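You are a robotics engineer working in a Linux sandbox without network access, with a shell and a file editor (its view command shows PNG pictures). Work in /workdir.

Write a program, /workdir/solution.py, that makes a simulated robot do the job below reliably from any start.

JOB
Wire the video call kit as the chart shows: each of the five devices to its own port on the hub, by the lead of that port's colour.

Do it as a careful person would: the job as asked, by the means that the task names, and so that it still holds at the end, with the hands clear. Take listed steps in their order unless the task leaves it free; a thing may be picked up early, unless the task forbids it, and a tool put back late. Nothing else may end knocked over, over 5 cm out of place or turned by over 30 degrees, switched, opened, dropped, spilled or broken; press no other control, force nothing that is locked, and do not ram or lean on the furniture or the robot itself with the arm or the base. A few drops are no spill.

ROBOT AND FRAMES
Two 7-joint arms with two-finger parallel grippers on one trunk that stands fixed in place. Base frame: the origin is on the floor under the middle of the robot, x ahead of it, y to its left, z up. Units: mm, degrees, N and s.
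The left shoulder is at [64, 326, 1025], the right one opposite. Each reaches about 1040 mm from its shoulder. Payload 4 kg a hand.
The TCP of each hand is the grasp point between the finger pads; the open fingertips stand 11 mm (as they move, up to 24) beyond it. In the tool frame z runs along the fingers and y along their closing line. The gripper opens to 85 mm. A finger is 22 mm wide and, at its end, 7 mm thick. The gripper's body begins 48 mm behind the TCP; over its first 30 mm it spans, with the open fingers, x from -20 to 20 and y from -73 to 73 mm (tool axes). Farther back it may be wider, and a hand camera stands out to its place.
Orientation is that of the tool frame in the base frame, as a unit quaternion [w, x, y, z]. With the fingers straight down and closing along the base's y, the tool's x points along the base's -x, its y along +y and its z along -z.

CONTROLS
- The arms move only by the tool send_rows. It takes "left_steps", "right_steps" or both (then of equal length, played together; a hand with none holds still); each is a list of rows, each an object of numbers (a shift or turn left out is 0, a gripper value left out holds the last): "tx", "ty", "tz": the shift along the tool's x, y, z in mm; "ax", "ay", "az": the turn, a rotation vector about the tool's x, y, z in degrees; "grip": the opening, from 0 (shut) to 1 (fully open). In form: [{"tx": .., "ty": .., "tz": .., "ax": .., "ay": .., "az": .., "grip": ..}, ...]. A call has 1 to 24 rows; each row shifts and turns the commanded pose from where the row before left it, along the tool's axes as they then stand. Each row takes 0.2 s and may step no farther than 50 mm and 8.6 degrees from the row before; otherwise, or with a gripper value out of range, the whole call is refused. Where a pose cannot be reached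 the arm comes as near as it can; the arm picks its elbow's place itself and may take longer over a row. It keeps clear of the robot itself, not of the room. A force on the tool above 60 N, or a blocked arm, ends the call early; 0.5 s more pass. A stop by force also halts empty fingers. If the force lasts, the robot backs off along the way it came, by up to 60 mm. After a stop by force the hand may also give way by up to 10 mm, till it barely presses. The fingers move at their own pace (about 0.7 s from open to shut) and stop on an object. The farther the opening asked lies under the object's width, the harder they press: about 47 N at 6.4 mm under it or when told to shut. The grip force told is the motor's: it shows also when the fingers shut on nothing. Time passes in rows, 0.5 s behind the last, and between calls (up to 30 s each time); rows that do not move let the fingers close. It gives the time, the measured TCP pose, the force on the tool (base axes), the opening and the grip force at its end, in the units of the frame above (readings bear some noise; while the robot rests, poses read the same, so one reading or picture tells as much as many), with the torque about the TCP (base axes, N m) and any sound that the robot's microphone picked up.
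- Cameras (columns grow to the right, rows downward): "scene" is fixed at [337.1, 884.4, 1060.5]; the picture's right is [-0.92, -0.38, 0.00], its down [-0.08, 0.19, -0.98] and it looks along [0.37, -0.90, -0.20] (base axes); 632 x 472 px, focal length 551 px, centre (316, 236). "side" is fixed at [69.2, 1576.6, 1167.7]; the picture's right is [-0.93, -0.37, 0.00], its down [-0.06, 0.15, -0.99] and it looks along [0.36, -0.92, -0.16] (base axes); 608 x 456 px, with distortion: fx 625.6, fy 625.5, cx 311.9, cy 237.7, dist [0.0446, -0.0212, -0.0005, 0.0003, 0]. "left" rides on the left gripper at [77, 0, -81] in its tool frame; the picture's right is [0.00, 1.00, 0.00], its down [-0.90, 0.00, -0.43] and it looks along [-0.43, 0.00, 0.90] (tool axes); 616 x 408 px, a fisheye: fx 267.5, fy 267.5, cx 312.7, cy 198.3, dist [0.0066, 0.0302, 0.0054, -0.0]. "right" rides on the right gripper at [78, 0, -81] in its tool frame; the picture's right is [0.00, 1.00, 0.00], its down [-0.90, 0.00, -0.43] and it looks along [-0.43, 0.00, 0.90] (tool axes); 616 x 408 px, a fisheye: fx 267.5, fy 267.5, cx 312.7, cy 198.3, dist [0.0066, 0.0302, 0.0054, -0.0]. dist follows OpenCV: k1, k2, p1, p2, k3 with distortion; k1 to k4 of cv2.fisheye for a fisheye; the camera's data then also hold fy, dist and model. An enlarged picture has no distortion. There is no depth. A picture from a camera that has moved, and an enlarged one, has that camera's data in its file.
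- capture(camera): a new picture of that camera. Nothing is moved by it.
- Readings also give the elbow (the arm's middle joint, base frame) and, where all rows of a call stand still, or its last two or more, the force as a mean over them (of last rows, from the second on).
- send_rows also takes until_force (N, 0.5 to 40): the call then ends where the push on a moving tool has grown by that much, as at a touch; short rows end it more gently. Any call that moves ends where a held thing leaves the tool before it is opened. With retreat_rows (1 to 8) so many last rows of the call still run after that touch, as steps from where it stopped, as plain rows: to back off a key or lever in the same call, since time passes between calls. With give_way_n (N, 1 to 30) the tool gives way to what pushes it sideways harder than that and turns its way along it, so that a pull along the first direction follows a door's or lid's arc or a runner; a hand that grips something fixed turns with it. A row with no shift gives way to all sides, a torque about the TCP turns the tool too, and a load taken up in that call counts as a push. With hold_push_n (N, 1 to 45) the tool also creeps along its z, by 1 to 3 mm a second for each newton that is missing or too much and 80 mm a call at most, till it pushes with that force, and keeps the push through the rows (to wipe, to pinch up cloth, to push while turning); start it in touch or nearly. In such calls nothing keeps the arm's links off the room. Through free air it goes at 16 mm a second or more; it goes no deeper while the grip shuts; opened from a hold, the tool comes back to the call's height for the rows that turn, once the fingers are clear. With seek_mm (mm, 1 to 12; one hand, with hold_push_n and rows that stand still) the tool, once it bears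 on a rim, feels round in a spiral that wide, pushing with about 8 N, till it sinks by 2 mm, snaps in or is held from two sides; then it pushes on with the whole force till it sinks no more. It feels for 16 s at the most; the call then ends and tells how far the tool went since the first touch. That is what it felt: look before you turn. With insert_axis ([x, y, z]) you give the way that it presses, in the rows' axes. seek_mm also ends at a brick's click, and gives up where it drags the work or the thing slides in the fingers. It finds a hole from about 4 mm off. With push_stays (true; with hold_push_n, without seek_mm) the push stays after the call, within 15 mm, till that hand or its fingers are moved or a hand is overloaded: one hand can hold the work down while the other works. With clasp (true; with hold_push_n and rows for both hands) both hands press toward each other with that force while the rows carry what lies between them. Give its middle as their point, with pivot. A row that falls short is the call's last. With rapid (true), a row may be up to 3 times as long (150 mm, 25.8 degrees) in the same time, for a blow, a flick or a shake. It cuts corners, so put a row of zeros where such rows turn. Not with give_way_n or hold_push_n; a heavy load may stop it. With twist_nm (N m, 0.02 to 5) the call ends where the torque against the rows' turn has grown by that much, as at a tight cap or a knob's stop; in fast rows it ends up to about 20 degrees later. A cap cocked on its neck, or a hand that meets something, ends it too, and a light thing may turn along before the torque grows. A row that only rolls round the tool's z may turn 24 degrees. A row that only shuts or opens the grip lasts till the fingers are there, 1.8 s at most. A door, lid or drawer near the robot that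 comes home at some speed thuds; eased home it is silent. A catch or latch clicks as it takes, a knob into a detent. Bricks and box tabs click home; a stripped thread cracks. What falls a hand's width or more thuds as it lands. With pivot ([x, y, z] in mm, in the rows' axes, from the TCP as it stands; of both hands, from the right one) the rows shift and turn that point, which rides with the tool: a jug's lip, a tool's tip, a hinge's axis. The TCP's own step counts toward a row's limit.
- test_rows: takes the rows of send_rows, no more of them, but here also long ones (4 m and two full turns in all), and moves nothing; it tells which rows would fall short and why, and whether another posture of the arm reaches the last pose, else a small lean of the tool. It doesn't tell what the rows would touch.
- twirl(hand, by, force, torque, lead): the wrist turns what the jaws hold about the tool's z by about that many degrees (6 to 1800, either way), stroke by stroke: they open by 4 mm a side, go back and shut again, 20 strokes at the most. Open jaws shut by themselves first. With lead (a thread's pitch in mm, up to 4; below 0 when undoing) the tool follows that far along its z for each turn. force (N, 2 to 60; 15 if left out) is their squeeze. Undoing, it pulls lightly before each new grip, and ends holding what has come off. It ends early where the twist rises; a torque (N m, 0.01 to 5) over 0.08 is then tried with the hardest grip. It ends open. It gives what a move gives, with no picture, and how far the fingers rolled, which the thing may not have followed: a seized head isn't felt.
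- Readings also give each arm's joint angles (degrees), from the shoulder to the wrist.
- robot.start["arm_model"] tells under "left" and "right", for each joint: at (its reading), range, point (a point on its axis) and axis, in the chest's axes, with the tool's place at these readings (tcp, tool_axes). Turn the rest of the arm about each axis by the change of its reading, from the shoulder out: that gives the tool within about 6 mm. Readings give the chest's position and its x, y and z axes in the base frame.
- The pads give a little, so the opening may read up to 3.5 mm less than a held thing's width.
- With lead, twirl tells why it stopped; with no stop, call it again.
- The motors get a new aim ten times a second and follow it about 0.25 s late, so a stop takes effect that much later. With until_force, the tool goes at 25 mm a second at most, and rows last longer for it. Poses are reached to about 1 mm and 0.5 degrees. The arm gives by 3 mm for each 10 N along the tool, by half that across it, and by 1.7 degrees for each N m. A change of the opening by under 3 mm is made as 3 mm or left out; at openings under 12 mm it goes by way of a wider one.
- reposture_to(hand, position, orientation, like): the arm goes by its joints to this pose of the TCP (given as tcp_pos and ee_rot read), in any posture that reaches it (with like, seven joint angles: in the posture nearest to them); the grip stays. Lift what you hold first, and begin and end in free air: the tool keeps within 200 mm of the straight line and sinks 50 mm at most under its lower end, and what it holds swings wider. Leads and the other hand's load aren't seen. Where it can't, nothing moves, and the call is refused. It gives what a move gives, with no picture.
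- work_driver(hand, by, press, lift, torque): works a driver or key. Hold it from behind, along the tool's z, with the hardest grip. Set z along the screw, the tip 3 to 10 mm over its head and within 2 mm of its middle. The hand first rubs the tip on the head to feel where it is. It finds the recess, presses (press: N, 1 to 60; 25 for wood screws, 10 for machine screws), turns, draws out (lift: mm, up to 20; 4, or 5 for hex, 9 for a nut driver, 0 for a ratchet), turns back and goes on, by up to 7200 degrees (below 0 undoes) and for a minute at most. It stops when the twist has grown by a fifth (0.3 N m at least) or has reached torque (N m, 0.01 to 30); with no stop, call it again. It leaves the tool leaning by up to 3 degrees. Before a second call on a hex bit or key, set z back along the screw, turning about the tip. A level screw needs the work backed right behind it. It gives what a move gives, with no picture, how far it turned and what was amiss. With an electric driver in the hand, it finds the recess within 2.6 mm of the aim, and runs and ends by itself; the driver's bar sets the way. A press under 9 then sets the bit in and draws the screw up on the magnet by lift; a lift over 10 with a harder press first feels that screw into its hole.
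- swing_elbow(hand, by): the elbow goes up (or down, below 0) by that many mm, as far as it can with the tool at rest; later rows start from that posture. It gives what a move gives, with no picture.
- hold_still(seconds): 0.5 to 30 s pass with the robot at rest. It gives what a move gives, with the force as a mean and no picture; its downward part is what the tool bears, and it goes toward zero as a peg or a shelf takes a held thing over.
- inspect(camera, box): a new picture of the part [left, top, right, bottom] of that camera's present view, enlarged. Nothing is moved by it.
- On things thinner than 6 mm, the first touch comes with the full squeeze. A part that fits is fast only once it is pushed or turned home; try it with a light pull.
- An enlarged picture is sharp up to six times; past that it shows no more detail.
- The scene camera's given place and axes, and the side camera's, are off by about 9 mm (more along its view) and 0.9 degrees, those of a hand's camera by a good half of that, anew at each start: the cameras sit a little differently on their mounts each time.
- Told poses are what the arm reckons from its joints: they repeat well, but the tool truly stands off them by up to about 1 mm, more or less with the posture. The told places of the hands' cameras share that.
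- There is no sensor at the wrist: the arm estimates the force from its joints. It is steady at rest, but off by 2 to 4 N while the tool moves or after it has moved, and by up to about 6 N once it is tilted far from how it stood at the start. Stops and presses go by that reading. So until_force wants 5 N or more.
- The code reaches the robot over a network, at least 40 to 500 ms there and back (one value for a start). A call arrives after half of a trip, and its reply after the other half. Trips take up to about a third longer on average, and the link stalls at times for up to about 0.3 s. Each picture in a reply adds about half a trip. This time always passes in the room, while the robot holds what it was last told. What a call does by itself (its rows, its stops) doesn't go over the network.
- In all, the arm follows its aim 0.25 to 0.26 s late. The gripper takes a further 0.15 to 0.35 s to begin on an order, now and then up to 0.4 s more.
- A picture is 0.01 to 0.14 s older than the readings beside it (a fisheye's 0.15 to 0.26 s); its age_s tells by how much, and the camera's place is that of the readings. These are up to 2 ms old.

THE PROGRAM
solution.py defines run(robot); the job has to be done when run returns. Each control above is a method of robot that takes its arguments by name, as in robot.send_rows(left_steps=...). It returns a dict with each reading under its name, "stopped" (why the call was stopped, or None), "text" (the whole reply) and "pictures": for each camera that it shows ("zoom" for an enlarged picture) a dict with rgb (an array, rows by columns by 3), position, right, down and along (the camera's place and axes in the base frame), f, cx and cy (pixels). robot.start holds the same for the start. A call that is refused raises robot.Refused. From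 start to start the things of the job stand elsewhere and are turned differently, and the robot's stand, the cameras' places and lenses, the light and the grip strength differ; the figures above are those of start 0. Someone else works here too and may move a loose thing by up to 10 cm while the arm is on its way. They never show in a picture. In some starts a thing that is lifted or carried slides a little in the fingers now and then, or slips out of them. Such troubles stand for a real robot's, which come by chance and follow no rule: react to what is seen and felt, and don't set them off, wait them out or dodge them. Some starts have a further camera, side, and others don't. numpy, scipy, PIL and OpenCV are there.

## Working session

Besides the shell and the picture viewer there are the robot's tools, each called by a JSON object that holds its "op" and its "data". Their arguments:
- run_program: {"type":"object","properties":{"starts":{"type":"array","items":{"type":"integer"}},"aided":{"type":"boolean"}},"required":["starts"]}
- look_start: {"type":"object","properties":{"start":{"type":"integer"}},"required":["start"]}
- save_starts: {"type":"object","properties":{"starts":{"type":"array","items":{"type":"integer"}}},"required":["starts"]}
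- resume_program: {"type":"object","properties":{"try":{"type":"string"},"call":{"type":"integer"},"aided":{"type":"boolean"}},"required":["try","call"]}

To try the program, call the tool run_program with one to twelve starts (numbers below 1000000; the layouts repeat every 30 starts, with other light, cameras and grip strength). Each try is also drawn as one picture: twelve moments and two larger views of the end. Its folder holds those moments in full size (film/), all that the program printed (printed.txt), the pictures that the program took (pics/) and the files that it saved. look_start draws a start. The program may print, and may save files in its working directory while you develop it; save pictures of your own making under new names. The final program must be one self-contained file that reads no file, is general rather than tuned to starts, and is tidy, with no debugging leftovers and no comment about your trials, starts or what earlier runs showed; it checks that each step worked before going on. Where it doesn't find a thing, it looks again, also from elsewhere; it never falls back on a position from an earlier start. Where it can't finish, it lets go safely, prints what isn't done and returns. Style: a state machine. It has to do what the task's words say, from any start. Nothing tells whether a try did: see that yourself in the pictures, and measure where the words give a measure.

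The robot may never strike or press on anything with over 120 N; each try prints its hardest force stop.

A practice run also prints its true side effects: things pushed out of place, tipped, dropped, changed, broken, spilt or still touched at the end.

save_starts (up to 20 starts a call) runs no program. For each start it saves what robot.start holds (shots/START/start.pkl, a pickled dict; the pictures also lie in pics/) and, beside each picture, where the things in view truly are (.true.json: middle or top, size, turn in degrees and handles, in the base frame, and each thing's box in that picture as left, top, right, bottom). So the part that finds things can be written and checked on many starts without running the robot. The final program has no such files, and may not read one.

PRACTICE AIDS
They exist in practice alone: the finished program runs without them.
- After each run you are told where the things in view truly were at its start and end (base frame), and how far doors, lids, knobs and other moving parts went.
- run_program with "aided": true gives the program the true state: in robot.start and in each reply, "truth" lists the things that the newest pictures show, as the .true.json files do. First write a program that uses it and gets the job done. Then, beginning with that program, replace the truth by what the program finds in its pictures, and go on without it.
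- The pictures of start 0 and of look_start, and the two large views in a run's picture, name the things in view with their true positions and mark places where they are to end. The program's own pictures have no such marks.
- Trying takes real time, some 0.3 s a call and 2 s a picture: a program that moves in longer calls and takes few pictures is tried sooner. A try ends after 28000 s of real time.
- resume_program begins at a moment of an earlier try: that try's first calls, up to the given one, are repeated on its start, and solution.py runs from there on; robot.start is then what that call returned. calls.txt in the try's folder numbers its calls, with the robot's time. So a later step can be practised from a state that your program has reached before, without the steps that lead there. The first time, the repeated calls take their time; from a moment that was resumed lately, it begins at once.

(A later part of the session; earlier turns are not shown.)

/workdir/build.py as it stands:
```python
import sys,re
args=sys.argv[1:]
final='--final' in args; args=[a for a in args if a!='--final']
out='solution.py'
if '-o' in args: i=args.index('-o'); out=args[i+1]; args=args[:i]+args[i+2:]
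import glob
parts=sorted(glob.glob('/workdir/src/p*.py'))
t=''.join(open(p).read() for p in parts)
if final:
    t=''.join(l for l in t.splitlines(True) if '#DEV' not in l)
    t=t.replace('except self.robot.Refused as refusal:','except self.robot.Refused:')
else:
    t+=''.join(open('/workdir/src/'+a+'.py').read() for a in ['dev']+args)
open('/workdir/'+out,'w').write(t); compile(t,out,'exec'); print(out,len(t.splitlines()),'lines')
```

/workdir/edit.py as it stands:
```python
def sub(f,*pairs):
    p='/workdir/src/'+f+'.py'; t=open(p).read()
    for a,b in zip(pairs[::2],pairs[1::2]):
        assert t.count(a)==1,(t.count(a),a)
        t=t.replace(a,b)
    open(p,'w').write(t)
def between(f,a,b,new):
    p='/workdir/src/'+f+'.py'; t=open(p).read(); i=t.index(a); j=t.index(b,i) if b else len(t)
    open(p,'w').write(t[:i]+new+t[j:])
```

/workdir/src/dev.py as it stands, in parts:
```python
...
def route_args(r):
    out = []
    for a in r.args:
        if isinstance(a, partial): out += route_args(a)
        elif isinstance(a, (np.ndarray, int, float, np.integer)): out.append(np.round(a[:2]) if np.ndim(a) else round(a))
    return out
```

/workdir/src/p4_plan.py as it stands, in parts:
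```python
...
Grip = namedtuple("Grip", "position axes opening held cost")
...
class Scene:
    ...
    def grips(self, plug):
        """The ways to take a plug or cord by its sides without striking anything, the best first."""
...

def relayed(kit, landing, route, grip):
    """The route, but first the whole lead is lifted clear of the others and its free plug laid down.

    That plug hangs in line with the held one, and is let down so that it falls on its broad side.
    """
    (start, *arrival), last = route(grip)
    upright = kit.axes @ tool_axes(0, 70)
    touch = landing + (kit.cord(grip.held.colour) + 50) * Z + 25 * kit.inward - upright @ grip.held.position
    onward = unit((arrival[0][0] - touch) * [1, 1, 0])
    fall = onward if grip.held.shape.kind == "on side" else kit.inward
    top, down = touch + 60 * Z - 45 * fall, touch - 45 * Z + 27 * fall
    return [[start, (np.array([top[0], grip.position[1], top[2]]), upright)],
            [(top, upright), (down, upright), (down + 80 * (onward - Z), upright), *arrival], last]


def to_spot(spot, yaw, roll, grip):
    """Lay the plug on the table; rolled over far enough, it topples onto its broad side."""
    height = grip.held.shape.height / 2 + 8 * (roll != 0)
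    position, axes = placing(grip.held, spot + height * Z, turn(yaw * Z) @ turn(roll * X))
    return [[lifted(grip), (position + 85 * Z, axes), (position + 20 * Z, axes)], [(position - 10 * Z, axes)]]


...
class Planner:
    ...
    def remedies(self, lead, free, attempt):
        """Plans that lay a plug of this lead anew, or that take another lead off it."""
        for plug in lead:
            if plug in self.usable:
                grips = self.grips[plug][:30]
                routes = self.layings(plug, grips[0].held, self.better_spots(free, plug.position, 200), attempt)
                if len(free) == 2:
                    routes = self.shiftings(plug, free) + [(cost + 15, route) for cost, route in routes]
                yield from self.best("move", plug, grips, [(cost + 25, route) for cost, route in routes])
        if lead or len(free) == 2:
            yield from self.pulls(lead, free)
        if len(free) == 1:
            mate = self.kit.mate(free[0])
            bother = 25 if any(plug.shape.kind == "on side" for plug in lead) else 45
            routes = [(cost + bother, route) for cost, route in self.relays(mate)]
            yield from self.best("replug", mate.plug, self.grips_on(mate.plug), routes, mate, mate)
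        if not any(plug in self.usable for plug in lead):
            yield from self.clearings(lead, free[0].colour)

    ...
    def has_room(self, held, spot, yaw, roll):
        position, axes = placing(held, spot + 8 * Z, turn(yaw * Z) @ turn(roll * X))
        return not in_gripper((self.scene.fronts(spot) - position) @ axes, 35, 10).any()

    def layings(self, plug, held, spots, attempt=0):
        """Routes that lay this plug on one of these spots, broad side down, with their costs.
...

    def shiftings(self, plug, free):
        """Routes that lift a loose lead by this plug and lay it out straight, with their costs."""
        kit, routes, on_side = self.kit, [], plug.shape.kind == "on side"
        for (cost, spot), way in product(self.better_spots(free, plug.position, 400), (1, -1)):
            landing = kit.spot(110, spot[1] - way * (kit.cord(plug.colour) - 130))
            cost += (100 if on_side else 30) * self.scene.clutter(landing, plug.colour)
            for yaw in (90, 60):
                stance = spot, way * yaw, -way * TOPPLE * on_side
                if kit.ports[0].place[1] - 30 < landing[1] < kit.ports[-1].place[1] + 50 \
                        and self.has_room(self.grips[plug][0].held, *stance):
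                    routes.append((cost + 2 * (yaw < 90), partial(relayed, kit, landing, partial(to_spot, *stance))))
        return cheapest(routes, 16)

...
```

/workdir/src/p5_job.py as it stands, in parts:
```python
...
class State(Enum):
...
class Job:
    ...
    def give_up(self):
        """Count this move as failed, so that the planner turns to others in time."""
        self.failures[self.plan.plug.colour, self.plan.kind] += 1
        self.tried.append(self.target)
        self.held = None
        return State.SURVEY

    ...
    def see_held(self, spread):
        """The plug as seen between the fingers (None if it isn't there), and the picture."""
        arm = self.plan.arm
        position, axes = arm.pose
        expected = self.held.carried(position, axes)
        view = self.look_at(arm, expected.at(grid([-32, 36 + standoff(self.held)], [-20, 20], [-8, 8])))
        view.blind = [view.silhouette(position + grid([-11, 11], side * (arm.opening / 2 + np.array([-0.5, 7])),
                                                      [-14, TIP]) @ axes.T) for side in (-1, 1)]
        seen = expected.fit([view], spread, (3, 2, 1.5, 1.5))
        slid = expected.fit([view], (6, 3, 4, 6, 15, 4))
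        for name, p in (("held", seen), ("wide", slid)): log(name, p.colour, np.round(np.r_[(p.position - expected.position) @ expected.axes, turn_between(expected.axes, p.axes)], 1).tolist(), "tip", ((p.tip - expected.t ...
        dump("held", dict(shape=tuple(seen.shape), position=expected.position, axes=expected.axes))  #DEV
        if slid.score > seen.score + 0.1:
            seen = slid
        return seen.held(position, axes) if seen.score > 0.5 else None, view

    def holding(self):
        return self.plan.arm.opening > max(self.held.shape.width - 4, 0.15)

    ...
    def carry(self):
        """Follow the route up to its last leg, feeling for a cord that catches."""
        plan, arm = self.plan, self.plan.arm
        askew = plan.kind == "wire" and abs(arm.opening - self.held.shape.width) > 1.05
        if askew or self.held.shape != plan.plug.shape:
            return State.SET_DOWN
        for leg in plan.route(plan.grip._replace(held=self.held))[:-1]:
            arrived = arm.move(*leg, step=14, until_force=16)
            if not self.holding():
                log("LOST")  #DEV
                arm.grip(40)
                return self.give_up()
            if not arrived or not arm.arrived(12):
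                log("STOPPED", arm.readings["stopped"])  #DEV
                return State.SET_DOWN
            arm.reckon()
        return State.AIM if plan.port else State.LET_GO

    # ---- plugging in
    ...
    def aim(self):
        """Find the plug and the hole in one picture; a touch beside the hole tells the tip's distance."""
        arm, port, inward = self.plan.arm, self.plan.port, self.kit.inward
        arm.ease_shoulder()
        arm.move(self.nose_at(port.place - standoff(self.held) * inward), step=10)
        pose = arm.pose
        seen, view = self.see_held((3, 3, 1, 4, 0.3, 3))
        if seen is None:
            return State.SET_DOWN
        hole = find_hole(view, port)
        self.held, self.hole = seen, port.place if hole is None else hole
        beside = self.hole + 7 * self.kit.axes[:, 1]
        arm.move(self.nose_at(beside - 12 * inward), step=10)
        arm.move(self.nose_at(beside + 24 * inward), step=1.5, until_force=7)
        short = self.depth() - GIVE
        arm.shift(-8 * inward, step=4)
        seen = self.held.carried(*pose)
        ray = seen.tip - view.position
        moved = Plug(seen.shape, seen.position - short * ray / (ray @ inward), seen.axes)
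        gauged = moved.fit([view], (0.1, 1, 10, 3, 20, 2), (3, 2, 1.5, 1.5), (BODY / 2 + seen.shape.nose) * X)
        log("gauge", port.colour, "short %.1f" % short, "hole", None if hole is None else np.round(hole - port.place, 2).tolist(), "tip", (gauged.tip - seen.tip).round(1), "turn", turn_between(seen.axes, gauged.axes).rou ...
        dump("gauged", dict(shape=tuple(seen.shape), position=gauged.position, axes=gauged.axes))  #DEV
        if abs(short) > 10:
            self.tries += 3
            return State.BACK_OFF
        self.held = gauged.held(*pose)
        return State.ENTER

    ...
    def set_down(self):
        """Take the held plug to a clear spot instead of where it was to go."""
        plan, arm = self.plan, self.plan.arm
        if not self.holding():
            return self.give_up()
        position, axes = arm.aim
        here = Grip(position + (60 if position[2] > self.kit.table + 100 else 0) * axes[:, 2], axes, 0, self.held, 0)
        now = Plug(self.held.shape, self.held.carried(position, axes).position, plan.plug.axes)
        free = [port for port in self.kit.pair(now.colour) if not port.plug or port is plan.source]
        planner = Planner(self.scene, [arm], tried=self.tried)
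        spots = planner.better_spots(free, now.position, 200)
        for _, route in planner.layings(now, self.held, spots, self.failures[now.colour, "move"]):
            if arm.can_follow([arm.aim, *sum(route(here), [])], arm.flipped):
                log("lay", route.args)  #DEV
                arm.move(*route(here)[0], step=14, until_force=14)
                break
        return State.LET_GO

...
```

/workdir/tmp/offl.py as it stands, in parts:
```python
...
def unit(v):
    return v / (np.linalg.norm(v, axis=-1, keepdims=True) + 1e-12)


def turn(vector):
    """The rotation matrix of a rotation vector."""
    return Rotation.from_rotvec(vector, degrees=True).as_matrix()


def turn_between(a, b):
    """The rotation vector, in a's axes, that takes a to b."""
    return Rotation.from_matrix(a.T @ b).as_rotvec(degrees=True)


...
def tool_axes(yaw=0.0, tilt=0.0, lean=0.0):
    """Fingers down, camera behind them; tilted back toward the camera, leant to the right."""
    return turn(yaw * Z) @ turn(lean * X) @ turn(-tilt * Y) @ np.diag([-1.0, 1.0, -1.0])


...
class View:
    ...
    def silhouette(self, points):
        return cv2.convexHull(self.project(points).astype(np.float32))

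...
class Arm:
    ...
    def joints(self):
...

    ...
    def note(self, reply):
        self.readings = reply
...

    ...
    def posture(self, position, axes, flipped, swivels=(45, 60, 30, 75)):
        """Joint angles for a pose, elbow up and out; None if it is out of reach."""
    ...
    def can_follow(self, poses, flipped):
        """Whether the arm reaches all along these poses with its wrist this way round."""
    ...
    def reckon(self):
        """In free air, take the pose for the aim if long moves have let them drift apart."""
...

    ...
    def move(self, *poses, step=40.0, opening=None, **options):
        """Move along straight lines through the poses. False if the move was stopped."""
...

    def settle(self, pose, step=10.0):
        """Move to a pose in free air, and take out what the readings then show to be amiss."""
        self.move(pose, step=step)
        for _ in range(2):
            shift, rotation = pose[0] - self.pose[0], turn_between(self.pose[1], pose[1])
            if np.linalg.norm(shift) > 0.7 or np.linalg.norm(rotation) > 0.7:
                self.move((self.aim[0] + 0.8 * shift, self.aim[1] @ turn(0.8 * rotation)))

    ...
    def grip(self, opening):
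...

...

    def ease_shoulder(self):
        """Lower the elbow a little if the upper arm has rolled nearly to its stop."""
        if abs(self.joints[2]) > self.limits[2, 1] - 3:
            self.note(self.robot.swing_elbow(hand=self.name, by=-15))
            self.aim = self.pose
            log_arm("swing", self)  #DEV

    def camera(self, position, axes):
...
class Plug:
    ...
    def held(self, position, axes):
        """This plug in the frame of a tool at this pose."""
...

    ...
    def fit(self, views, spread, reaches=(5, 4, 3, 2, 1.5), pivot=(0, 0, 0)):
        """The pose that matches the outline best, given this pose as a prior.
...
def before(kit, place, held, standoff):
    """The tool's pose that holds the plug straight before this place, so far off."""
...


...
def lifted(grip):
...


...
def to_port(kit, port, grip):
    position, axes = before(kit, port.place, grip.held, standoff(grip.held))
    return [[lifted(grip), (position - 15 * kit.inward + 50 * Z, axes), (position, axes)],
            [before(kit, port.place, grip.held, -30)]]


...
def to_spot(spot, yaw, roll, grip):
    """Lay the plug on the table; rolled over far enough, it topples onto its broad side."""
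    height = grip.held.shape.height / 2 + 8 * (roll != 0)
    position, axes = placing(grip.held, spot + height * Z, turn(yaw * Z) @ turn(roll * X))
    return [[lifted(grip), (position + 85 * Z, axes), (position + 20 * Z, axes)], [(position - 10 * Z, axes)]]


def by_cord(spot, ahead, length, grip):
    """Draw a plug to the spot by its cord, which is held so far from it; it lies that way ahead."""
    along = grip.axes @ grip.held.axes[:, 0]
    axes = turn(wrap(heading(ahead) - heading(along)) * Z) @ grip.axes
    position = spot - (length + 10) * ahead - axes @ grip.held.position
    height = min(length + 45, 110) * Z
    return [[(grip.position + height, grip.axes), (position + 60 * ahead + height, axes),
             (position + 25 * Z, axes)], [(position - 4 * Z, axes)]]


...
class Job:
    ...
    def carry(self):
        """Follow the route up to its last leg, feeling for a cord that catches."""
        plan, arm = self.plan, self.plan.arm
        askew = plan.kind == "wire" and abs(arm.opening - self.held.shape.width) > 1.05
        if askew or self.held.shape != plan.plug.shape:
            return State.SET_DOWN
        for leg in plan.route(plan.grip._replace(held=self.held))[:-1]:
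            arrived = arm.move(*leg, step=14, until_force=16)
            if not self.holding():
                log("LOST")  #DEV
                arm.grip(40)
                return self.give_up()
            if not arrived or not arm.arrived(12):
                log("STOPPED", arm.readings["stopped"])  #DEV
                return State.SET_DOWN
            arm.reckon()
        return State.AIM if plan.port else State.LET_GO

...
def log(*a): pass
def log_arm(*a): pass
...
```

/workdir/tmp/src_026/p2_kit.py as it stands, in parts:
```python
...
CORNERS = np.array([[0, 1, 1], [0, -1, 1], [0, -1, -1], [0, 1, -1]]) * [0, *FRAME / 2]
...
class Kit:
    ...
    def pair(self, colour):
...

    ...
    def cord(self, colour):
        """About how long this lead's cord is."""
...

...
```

View /workdir/tmp/m.png

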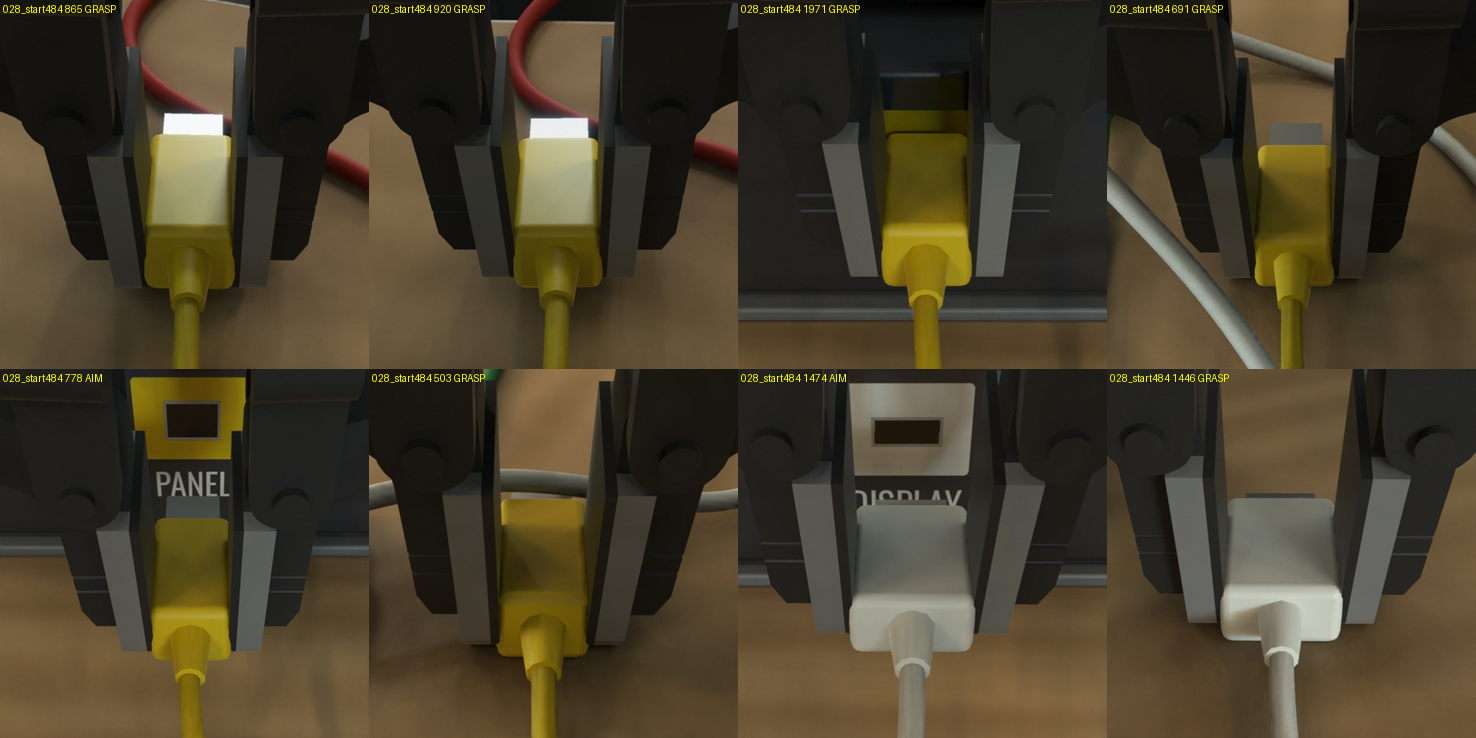

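```bash
cd /workdir && cp -r src tmp/src_028 && grep -n "CORNERS" src/p2_kit.py | head -3 && ./py - <<'EOF'
from edit import *
sub('p1_base','''    def settle(self, pose, step=10.0):''','''    def haul(self, poses, force):
        """Carry something through the poses, feeling for a pull. False if that was cut short."""
        for goal, goal_axes in poses:
            position, axes = self.aim
            shift, rotation = goal - position, turn_between(axes, goal_axes)
            for share in np.linspace(0, 1, int(np.linalg.norm(shift) / 150) + 2)[1:]:
                stop = position + share * shift, axes @ turn(share * rotation)
                if not (self.move(stop, step=14, until_force=force) and self.arrived(12)):
                    return False
                self.reckon()
                self.spread_elbow()
        return True

    def settle(self, pose, step=10.0):''',
'''    def ease_shoulder(self):
        """Lower the elbow a little if the upper arm has rolled nearly to its stop."""
        if abs(self.joints[2]) > self.limits[2, 1] - 3:
            self.note(self.robot.swing_elbow(hand=self.name, by=-15))
            self.aim = self.pose
            log_arm("swing", self)  #DEV
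''','''    def spread_elbow(self):
        """Bring the elbow back out if it has drifted up over the shoulder, where the joints run out."""
        wanted = self.posture(*self.pose, self.flipped)
        if wanted is not None and abs(wanted[1]) - abs(self.joints[1]) > 7:
            now, then = self.upper * np.cos(np.radians([self.joints[1], wanted[1]]))
            self.note(self.robot.swing_elbow(hand=self.name, by=float(then - now)))
            self.aim = self.pose
            log_arm("swing %.0f %s" % (then - now, wanted.round().astype(int).tolist()), self)  #DEV
''')
between('p4_plan','def relayed(','def to_spot(','''def relayed(kit, landing, route, grip):
    """The route, but first the whole lead is lifted clear of the others and its free plug laid down."""
    (start, *arrival), last = route(grip)
    upright = kit.axes @ tool_axes(0, 70)
    touch = landing + (kit.cord(grip.held.colour) + 50) * Z + 25 * kit.inward - upright @ grip.held.position
    top, onward = touch + 60 * Z, unit((arrival[0][0] - touch) * [1, 1, 0])
    return [[start, (np.array([top[0], grip.position[1], top[2]]), upright), (top, upright),
             (touch, upright), (touch + 110 * (onward - Z), upright), *arrival], last]


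''')
sub('p4_plan','self.shiftings(plug, free) +','self.shiftings(plug, grips[0].held, free) +',
 'def shiftings(self, plug, free):','def shiftings(self, plug, held, free):',
 'kit, routes, on_side = self.kit, [], plug.shape.kind == "on side"','kit, routes, on_side = self.kit, [], held.shape.kind == "on side"',
 'self.has_room(self.grips[plug][0].held, *stance)','self.has_room(held, *stance)')
sub('p5_job','''        for leg in plan.route(plan.grip._replace(held=self.held))[:-1]:
            arrived = arm.move(*leg, step=14, until_force=16)
            if not self.holding():
                log("LOST")  #DEV
                arm.grip(40)
                return self.give_up()
            if not arrived or not arm.arrived(12):
                log("STOPPED", arm.readings["stopped"])  #DEV
                return State.SET_DOWN
            arm.reckon()
        return State.AIM if plan.port else State.LET_GO
''','''        arrived = arm.haul(plan.route(plan.grip._replace(held=self.held))[0], 16)
        if not self.holding():
            log("LOST")  #DEV
            arm.grip(40)
            return self.give_up()
        if not arrived:
            log("STOPPED", arm.readings["stopped"])  #DEV
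            return State.SET_DOWN
        return State.AIM if plan.port else State.LET_GO
''',
'        arm.ease_shoulder()\n','',
'seen.score > 0.5 else None, view','seen.score > 0.33 else None, view',
'''        seen = expected.fit([view], spread, (3, 2, 1.5, 1.5))
''','''        view.blind += [view.silhouette(port.place + CORNERS @ self.kit.axes.T)
                       for port in self.kit.pair(expected.colour) if np.linalg.norm(port.place - expected.tip) < 20]
        seen = expected.fit([view], spread, (3, 2, 1.5, 1.5))
''',
'''        here = Grip(position + (60 if position[2] > self.kit.table + 100 else 0) * axes[:, 2], axes, 0, self.held, 0)
''','''        height = position[2] - self.kit.table
        here = Grip(position + 60 * (height > 100) * axes[:, 2], axes, 0, self.held, 0)
''',
'''        for _, route in planner.layings(now, self.held, spots, self.failures[now.colour, "move"]):
            if arm.can_follow([arm.aim, *sum(route(here), [])], arm.flipped):
                log("lay", route.args)  #DEV
                arm.move(*route(here)[0], step=14, until_force=14)
                break
''','''        routes = planner.layings(now, self.held, spots, self.failures[now.colour, "move"])
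        if len(free) == 2 and height > self.kit.cord(now.colour) - 50:    # the whole lead hangs from the hand
            routes = planner.shiftings(now, self.held, free) + routes
        for _, route in routes:
            if arm.can_follow([arm.aim, *sum(route(here), [])], arm.flipped):
                log("lay", route_args(route))  #DEV
                arm.haul(route(here)[0], 14)
                break
''')
EOF
grep -n "route(\|\[-1\]\[-1\]\|arrival\|# A route" src/p4_plan.py src/p5_job.py; cat src/p2_kit.py | sed -n 1,200p
```

```text
6:CORNERS = np.array([[0, 1, 1], [0, -1, 1], [0, -1, -1], [0, 1, -1]]) * [0, *FRAME / 2]
153:                corners = places[list(numbers), None] + CORNERS @ axes.T
src/p4_plan.py:161:# A route is a list of legs, each a list of tool poses, from a grip on. The last leg ends in touch.
src/p4_plan.py:210:    (start, *arrival), last = route(grip)
src/p4_plan.py:213:    top, onward = touch + 60 * Z, unit((arrival[0][0] - touch) * [1, 1, 0])
src/p4_plan.py:215:             (touch, upright), (touch + 110 * (onward - Z), upright), *arrival], last]
src/p4_plan.py:241:            poses = [(grip.position, grip.axes), *sum(route(grip), [])]
src/p4_plan.py:316:                    strain = 6 * ramp(arm.spare_reach(*route(grip)[-1][-1]), 150, 30)
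src/p5_job.py:333:        arrived = arm.haul(plan.route(plan.grip._replace(held=self.held))[0], 16)
src/p5_job.py:471:            if arm.can_follow([arm.aim, *sum(route(here), [])], arm.flipped):
src/p5_job.py:473:                arm.haul(route(here)[0], 14)


# ---------------------------------------------------------------- finding the ports

Sighting = namedtuple("Sighting", "arm colour middle view corners")
CORNERS = np.array([[0, 1, 1], [0, -1, 1], [0, -1, -1], [0, 1, -1]]) * [0, *FRAME / 2]
PAD_CORNER = np.array([11.0, 1.7, 7.6])   # in the tool frame, y from the open pad's face


def upright_patch(middle, half_width, half_height, pitch):
    """Points of an upright plane across the robot's view, as rows and columns of a picture."""
    rows, columns = (np.arange(-int(h / pitch), int(h / pitch) + 1) * pitch
                     for h in (half_height, half_width))
    return middle - rows[:, None, None] * Z - columns[None, :, None] * Y


def name_colour(rgb):
    red, green, blue = rgb / max(rgb.max(), 1)
    if min(red, green, blue) > 0.62:
        return "white"
    if min(red, green) > 0.62:
        return "yellow"
    return COLOURS[int(np.argmax(rgb))]


def frame_corners(view, middle):
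    """The corners of the frame near this point, from lines through its edges; None if ragged."""
    pitch = 0.15
    light = view.sample(view.rgb, upright_patch(middle, *(FRAME / 2 + 5), pitch)).max(2) ** 2.2
    light = cv2.GaussianBlur(light, (0, 0), 1.5)
    lines = []
    for axis, sign in product((0, 1), (-1, 1)):
        image = light.T if axis else light
        along, across = ((np.arange(n) - (n - 1) / 2) * pitch for n in image.shape)
        rows = np.abs(along) < FRAME[1 - axis] / 2 - 4
        band = np.abs(across - sign * FRAME[axis] / 2) < 3
        slope = -sign * np.gradient(image, axis=1)[rows][:, band]
        weight = np.maximum(slope - 0.4 * slope.max(1, keepdims=True), 1e-9)
        edge = weight @ across[band] / weight.sum(1)
        good = np.abs(edge - np.median(edge)) < 0.45
        if good.mean() < 0.7:
            return None
        lines.append(np.polyfit(along[rows][good], edge[good], 1))
    corners = []
    for (a, b), (c, d) in ((lines[i], lines[j]) for i, j in ((0, 2), (1, 2), (1, 3), (0, 3))):
        right = (a * d + b) / (1 - a * c)
        corners.append(middle - right * Y - (c * right + d) * Z)
    return np.array(corners)


def find_frames(arm, told, middle):
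    """Port frames near the upright plane through this point: bright rings on a dark housing."""
    pitch = 0.5
    view = told.corrected(arm.mount_error)
    points = upright_patch(middle, 280, 80, pitch)
    image = view.sample(view.rgb, points)
    offset = np.abs(upright_patch(np.zeros(3), *(FRAME / 2 + 3), pitch)[..., 1:])
    inside = (offset < FRAME / 2).all(-1)
    ring = inside & (offset > [9.5, 7]).any(-1)
    template = np.where(ring, 1, np.where(inside & (offset > 2.5).any(-1), 0.5, 0))
    light = np.sqrt(image.max(2).astype(np.float32))
    score = cv2.matchTemplate(light, template.astype(np.float32), cv2.TM_CCOEFF_NORMED)
    peaks = (score > 0.66) & (score == cv2.dilate(score, np.ones((41, 41))))
    height, width = template.shape
    found = []
    for row, column in np.argwhere(peaks):
        centre = points[row + height // 2, column + width // 2]
        corners = frame_corners(view, centre)
        if corners is None or not view.sees(corners, 4).all():
            continue
        size = np.ptp(corners[:, 1:], axis=0) / FRAME
        if np.abs(size - 1).max() < 0.2 and abs(size[0] - size[1]) < 0.12:
            colour = name_colour(np.median(image[row:row + height, column:column + width][ring], 0))
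            place = view.position + (corners.mean(0) - view.position) / size.mean()
            found.append(Sighting(arm, colour, place, told, view.project(corners)))
    return found


def find_pads(arm, pose, opening, told):
    """The inner front corners of the open fingers' light side faces, as (tool point, pixel)."""
    pitch = 0.1
    position, axes = pose
    view = told.corrected(arm.mount_error)
    steps = np.arange(-5, 5, pitch)
    marks = []
    for sign in (-1, 1):
        corner = PAD_CORNER * [1, sign, 1] + sign * opening / 2 * Y

        def profile(start, along, across):
            points = start + steps[:, None, None] * along + across[None]
            values = view.sample(view.rgb, position + points @ axes.T).mean(1).astype(np.float32)
            return np.gradient(cv2.GaussianBlur(values ** 2.2, (1, 0), 0, sigmaY=2) ** (1 / 2.2), axis=0)

        def peak(slope):
            best = steps[np.argmax(slope * np.exp(-0.5 * (steps / 3) ** 2))]
            weight = np.maximum(slope * (np.abs(steps - best) < 1.2), 0) ** 2
            return weight @ steps / (weight.sum() + 1e-9)

        inner = peak(profile(corner, sign * Y, np.outer(np.arange(-24, -6, 0.5), Z)).mean(1))
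        found = corner + sign * inner * Y
        front = peak(np.linalg.norm(profile(found, Z, np.outer(sign * np.arange(1.2, 4, 0.1), Y)), axis=1))
        marks.append((corner, view.project(position + axes @ (found + front * Z))))
        log("pad", arm.name[0], "%.2f %.2f" % (inner, front))  #DEV
    return [(arm, told, position + axes @ corner, pixel) for corner, pixel in marks]


def find_hole(view, port):
    """The middle of the port's dark opening, on the plane of its face; None if it doesn't show."""
    pitch, width = 0.1, SHAPES[port.colour].nose_width
    points = upright_patch(port.place, width / 2 + 5, 9, pitch)
    light = cv2.GaussianBlur(view.sample(view.rgb, points).max(2).astype(np.float32), (0, 0), 1.5)
    offset = np.abs(points - port.place)
    core = (offset[..., 1] < 2.5) & (offset[..., 2] < 2.5)
    dark, bright = np.percentile(light[core], 10), np.percentile(light[offset[..., 1] < 4], 75)
    _, labels, boxes, middles = cv2.connectedComponentsWithStats(
        (light < 0.6 * dark + 0.4 * bright).astype(np.uint8))
    for label in set(labels[core]) - {0}:
        left, top, across, high, _ = boxes[label]
        enclosed = min(left, top) > 0 and left + across < light.shape[1] and top + high < light.shape[0]
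        if enclosed and abs(across * pitch - width) < 2 and high * pitch > 2.5:
            return points[0, 0] - pitch * (middles[label][0] * Y + middles[label][1] * Z)
    return None


class Port:
    def __init__(self, colour, place):
        self.colour, self.place = colour, place
        self.plug, self.wired = None, False    # the plug seen in it, and whether that snapped home


class Kit:
    """The row of ports. Fitting it to what was seen also finds the cameras' mounting errors."""

    def __init__(self, arms, sightings, pads=()):
        firsts, pictures = [], {}
        for seen in sightings:
            alike = [first.colour == seen.colour and abs(first.middle[1] - seen.middle[1]) < 45
                     for first in firsts]
            if not any(alike):
                firsts.append(seen)
            pictures.setdefault((seen.arm, seen.view), []).append(([*alike, True].index(True), seen.corners))

        def row(values):
            axes = turn(values[12] * Z)
            return axes, values[13] * X + values[14] * Z + np.outer(values[15:], axes[:, 1])

        def misfit(values):
            errors = dict(zip(arms, values[:12].reshape(2, 6)))
            axes, places = row(values)
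            parts = [values[:12] / np.tile([5, 5, 5, 0.6, 0.6, 0.6], 2), values[12:13] / 5]
            for (arm, told), frames in pictures.items():
                numbers, pixels = zip(*frames)
                corners = places[list(numbers), None] + CORNERS @ axes.T
                scale = np.linalg.norm(corners - told.position, axis=2, keepdims=True) / told.focal
                gaps = (told.corrected(errors[arm]).project(corners) - pixels) * scale
                common = gaps.mean((0, 1))
                parts += [common / 0.5, (gaps - common).ravel() / 0.4]
            for arm, told, point, pixel in pads:
                scale = np.linalg.norm(point - told.position) / told.focal
                parts.append((told.corrected(errors[arm]).project(point) - pixel) * scale / 0.15)
            return np.concatenate(parts)

        middles = np.array([first.middle for first in firsts])
        guess = np.r_[arms[0].mount_error, arms[1].mount_error, 0, np.median(middles, 0)[::2], middles[:, 1]]
        fit = least_squares(misfit, guess, loss="soft_l1", f_scale=1.5, max_nfev=40)
        for arm, error in zip(arms, fit.x[:12].reshape(2, 6)):
            arm.mount_error = error
        self.axes, places = row(fit.x)
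        self.ports = sorted((Port(first.colour, place) for first, place in zip(firsts, places)),
                            key=lambda port: port.place[1])
        self.inward = self.axes[:, 0]
        self.table = fit.x[14] - PORT_HEIGHT
        log("kit", len(sightings), np.round(fit.x[:15], 2).tolist(), "rms %.2f" % np.std(fit.fun[13:]), [(p.colour[0], round(p.place[1], 1)) for p in self.ports])  #DEV

    @property
    def complete(self):
        return all(len(self.pair(colour)) == 2 for colour in COLOURS)

    def pair(self, colour):
        return [port for port in self.ports if port.colour == colour]

    def mate(self, port):
        return next(other for other in self.pair(port.colour) if other is not port)

    def cord(self, colour):
        """About how long this lead's cord is."""
        first, second = self.pair(colour)
        return second.place[1] - first.place[1] + SLACK

    def spot(self, gap, y, height=0.0):
        """The point so far in front of the faces and so high over the table."""
        first = self.ports[0].place
        return np.array([*(first + (y - first[1]) * self.axes[:, 1] - gap * self.inward)[:2], self.table + height])

    def gap(self, points):
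        return (self.ports[0].place - points) @ self.inward

    def seat(self, port):
        """A plug that is home in this port."""
        return Plug(SHAPES[port.colour], port.place - BODY / 2 * self.inward, self.axes)
```

```bash
cd /workdir && ./py - <<'EOF'
from edit import *
sub('p4_plan','# A route is a list of legs, each a list of tool poses, from a grip on. The last leg ends in touch.',
 '# A route is a list of tool poses from a grip on. The way to the last one is felt, and ends in touch.',
'''    return [[lifted(grip), (position - 15 * kit.inward + 50 * Z, axes), (position, axes)],
            [before(kit, port.place, grip.held, -30)]]
''','''    return [lifted(grip), (position - 15 * kit.inward + 50 * Z, axes), (position, axes),
            before(kit, port.place, grip.held, -30)]
''',
'    (start, *arrival), last = route(grip)\n','    start, *arrival = route(grip)\n',
'''    return [[start, (np.array([top[0], grip.position[1], top[2]]), upright), (top, upright),
             (touch, upright), (touch + 110 * (onward - Z), upright), *arrival], last]
''','''    return [start, (np.array([top[0], grip.position[1], top[2]]), upright), (top, upright),
            (touch, upright), (touch + 110 * (onward - Z), upright), *arrival]
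''',
'''    return [[lifted(grip), (position + 85 * Z, axes), (position + 20 * Z, axes)], [(position - 10 * Z, axes)]]
''','''    return [lifted(grip), *((position + over * Z, axes) for over in (85, 20, -10))]
''',
'''    return [[(grip.position + height, grip.axes), (position + 60 * ahead + height, axes),
             (position + 25 * Z, axes)], [(position - 4 * Z, axes)]]
''','''    return [(grip.position + height, grip.axes), (position + 60 * ahead + height, axes),
            (position + 25 * Z, axes), (position - 4 * Z, axes)]
''',
'*sum(route(grip), [])]','*route(grip)]','*route(grip)[-1][-1])','*route(grip)[-1])')
sub('p5_job','held=self.held))[0], 16)','held=self.held))[:-1], 16)',
 '*sum(route(here), [])]','*route(here)]','route(here)[0], 14','route(here)[:-1], 14',
 'Follow the route up to its last leg, feeling','Follow the route up to its last stretch, feeling')
EOF
python3 build.py && cat pl.py && ./py pl.py 3 028_start484:180,486,667 && grep -n "def log_arm" -A8 src/*.py | cut -c1-250 | head -20
```

```text
solution.py 1851 lines
# pl.py n RUN:t1,t2 : offline plans
from devlib import *
from collections import Counter
import time
S=lib()
for a in sys.argv[2:]:
    run,ts=a.split(':'); ts=[int(t) for t in ts.split(',')]
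    times=[t for t,_,_ in replay(S,run)]
    want={max([t for t in times if t<=T] or times[:1]) for T in ts}
    for t,sc,arms in replay(S,run):
        if t not in want: continue
        sc=sc(); t0=time.time(); pl=S.Planner(sc,arms); P=pl.plans(Counter())
        print('##',run,t,'%.1fs'%(time.time()-t0),{k[0]:round(v) for k,v in pl.hindrances().items()})
        seen=set(); n=0
        for p in P:
            if (p.kind,p.plug.colour) in seen: continue
            seen.add((p.kind,p.plug.colour)); print('  ',showplan(p).replace('np.float64','').replace('.,',',').replace('.]',']')); n+=1
            if n>=int(sys.argv[1]): break
## 028_start484 128 3.1s {'r': 51, 'g': 53, 'b': 30, 'y': 0, 'w': 24}
   wire l blue flat [641. 461] -> 204 [([580, 489])] grip 0.1 cost 40.4
   move r yellow flat [583. -97] -> None [([ 595, -136]), ([620,  65]), 90, 0] grip 0.1 cost 41.0
   wire r white flat [640. -12] -> 117 [([ 580, -319])] grip 5.1 cost 46.4
## 028_start484 477 3.0s {'r': 57, 'g': 53, 'y': 0, 'w': 24}
   move r yellow flat [583. -98] -> None [([ 595, -136]), ([620,  65]), 90, 0] grip 0.1 cost 41.1
   wire r white flat [640. -12] -> 117 [([ 580, -319])] grip 4.4 cost 45.8
   wire l green flat [528. 116] -> 160 [] grip 0.1 cost 53.1
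## 028_start484 660 3.4s {'r': 70, 'g': 6, 'y': 0, 'w': 47}
   wire l yellow flat [622.  63] -> 369 [([580, 209])] grip 3.9 cost 17.3
   wire l green flat [528. 117] -> 160 [([580, -25])] grip 7.0 cost 29.3
   pull r white cord [641. -69] -> None [([ 580, -185]), ([-0,  1]), 40] grip 3.8 cost 81.0
src/dev.py:6:def log_arm(tag, arm):
src/dev.py-7-    _N[0] += 1
src/dev.py-8-    p, R = arm.pose
src/dev.py-9-    log('  .', tag, arm.name[0], p, 'err', p - arm.aim[0], '%.1f' % np.linalg.norm(turn_between(R, arm.aim[1])), 'F', arm.force, 'w', arm.opening, 't', arm.readings['time'], 'J', arm.joints.round().astype(int), arm.readings['stopped'] or
src/dev.py-10-def keep(arm, reply):
src/dev.py-11-    pic = {k: v for k, v in reply['pictures']['zoom'].items() if k != 'rgb'}
src/dev.py-12-    d = dict(hand=arm.name, pic=pic, tag=_TAG[0], truth=reply.get('truth'), pose=arm.pose, error=arm.mount_error.copy(), opening=arm.opening, n=len(_DATA))
src/dev.py-13-    log('  pic', len(_DATA), _TAG[0], arm.name[0])
src/dev.py-14-    _DATA.append(0)
```

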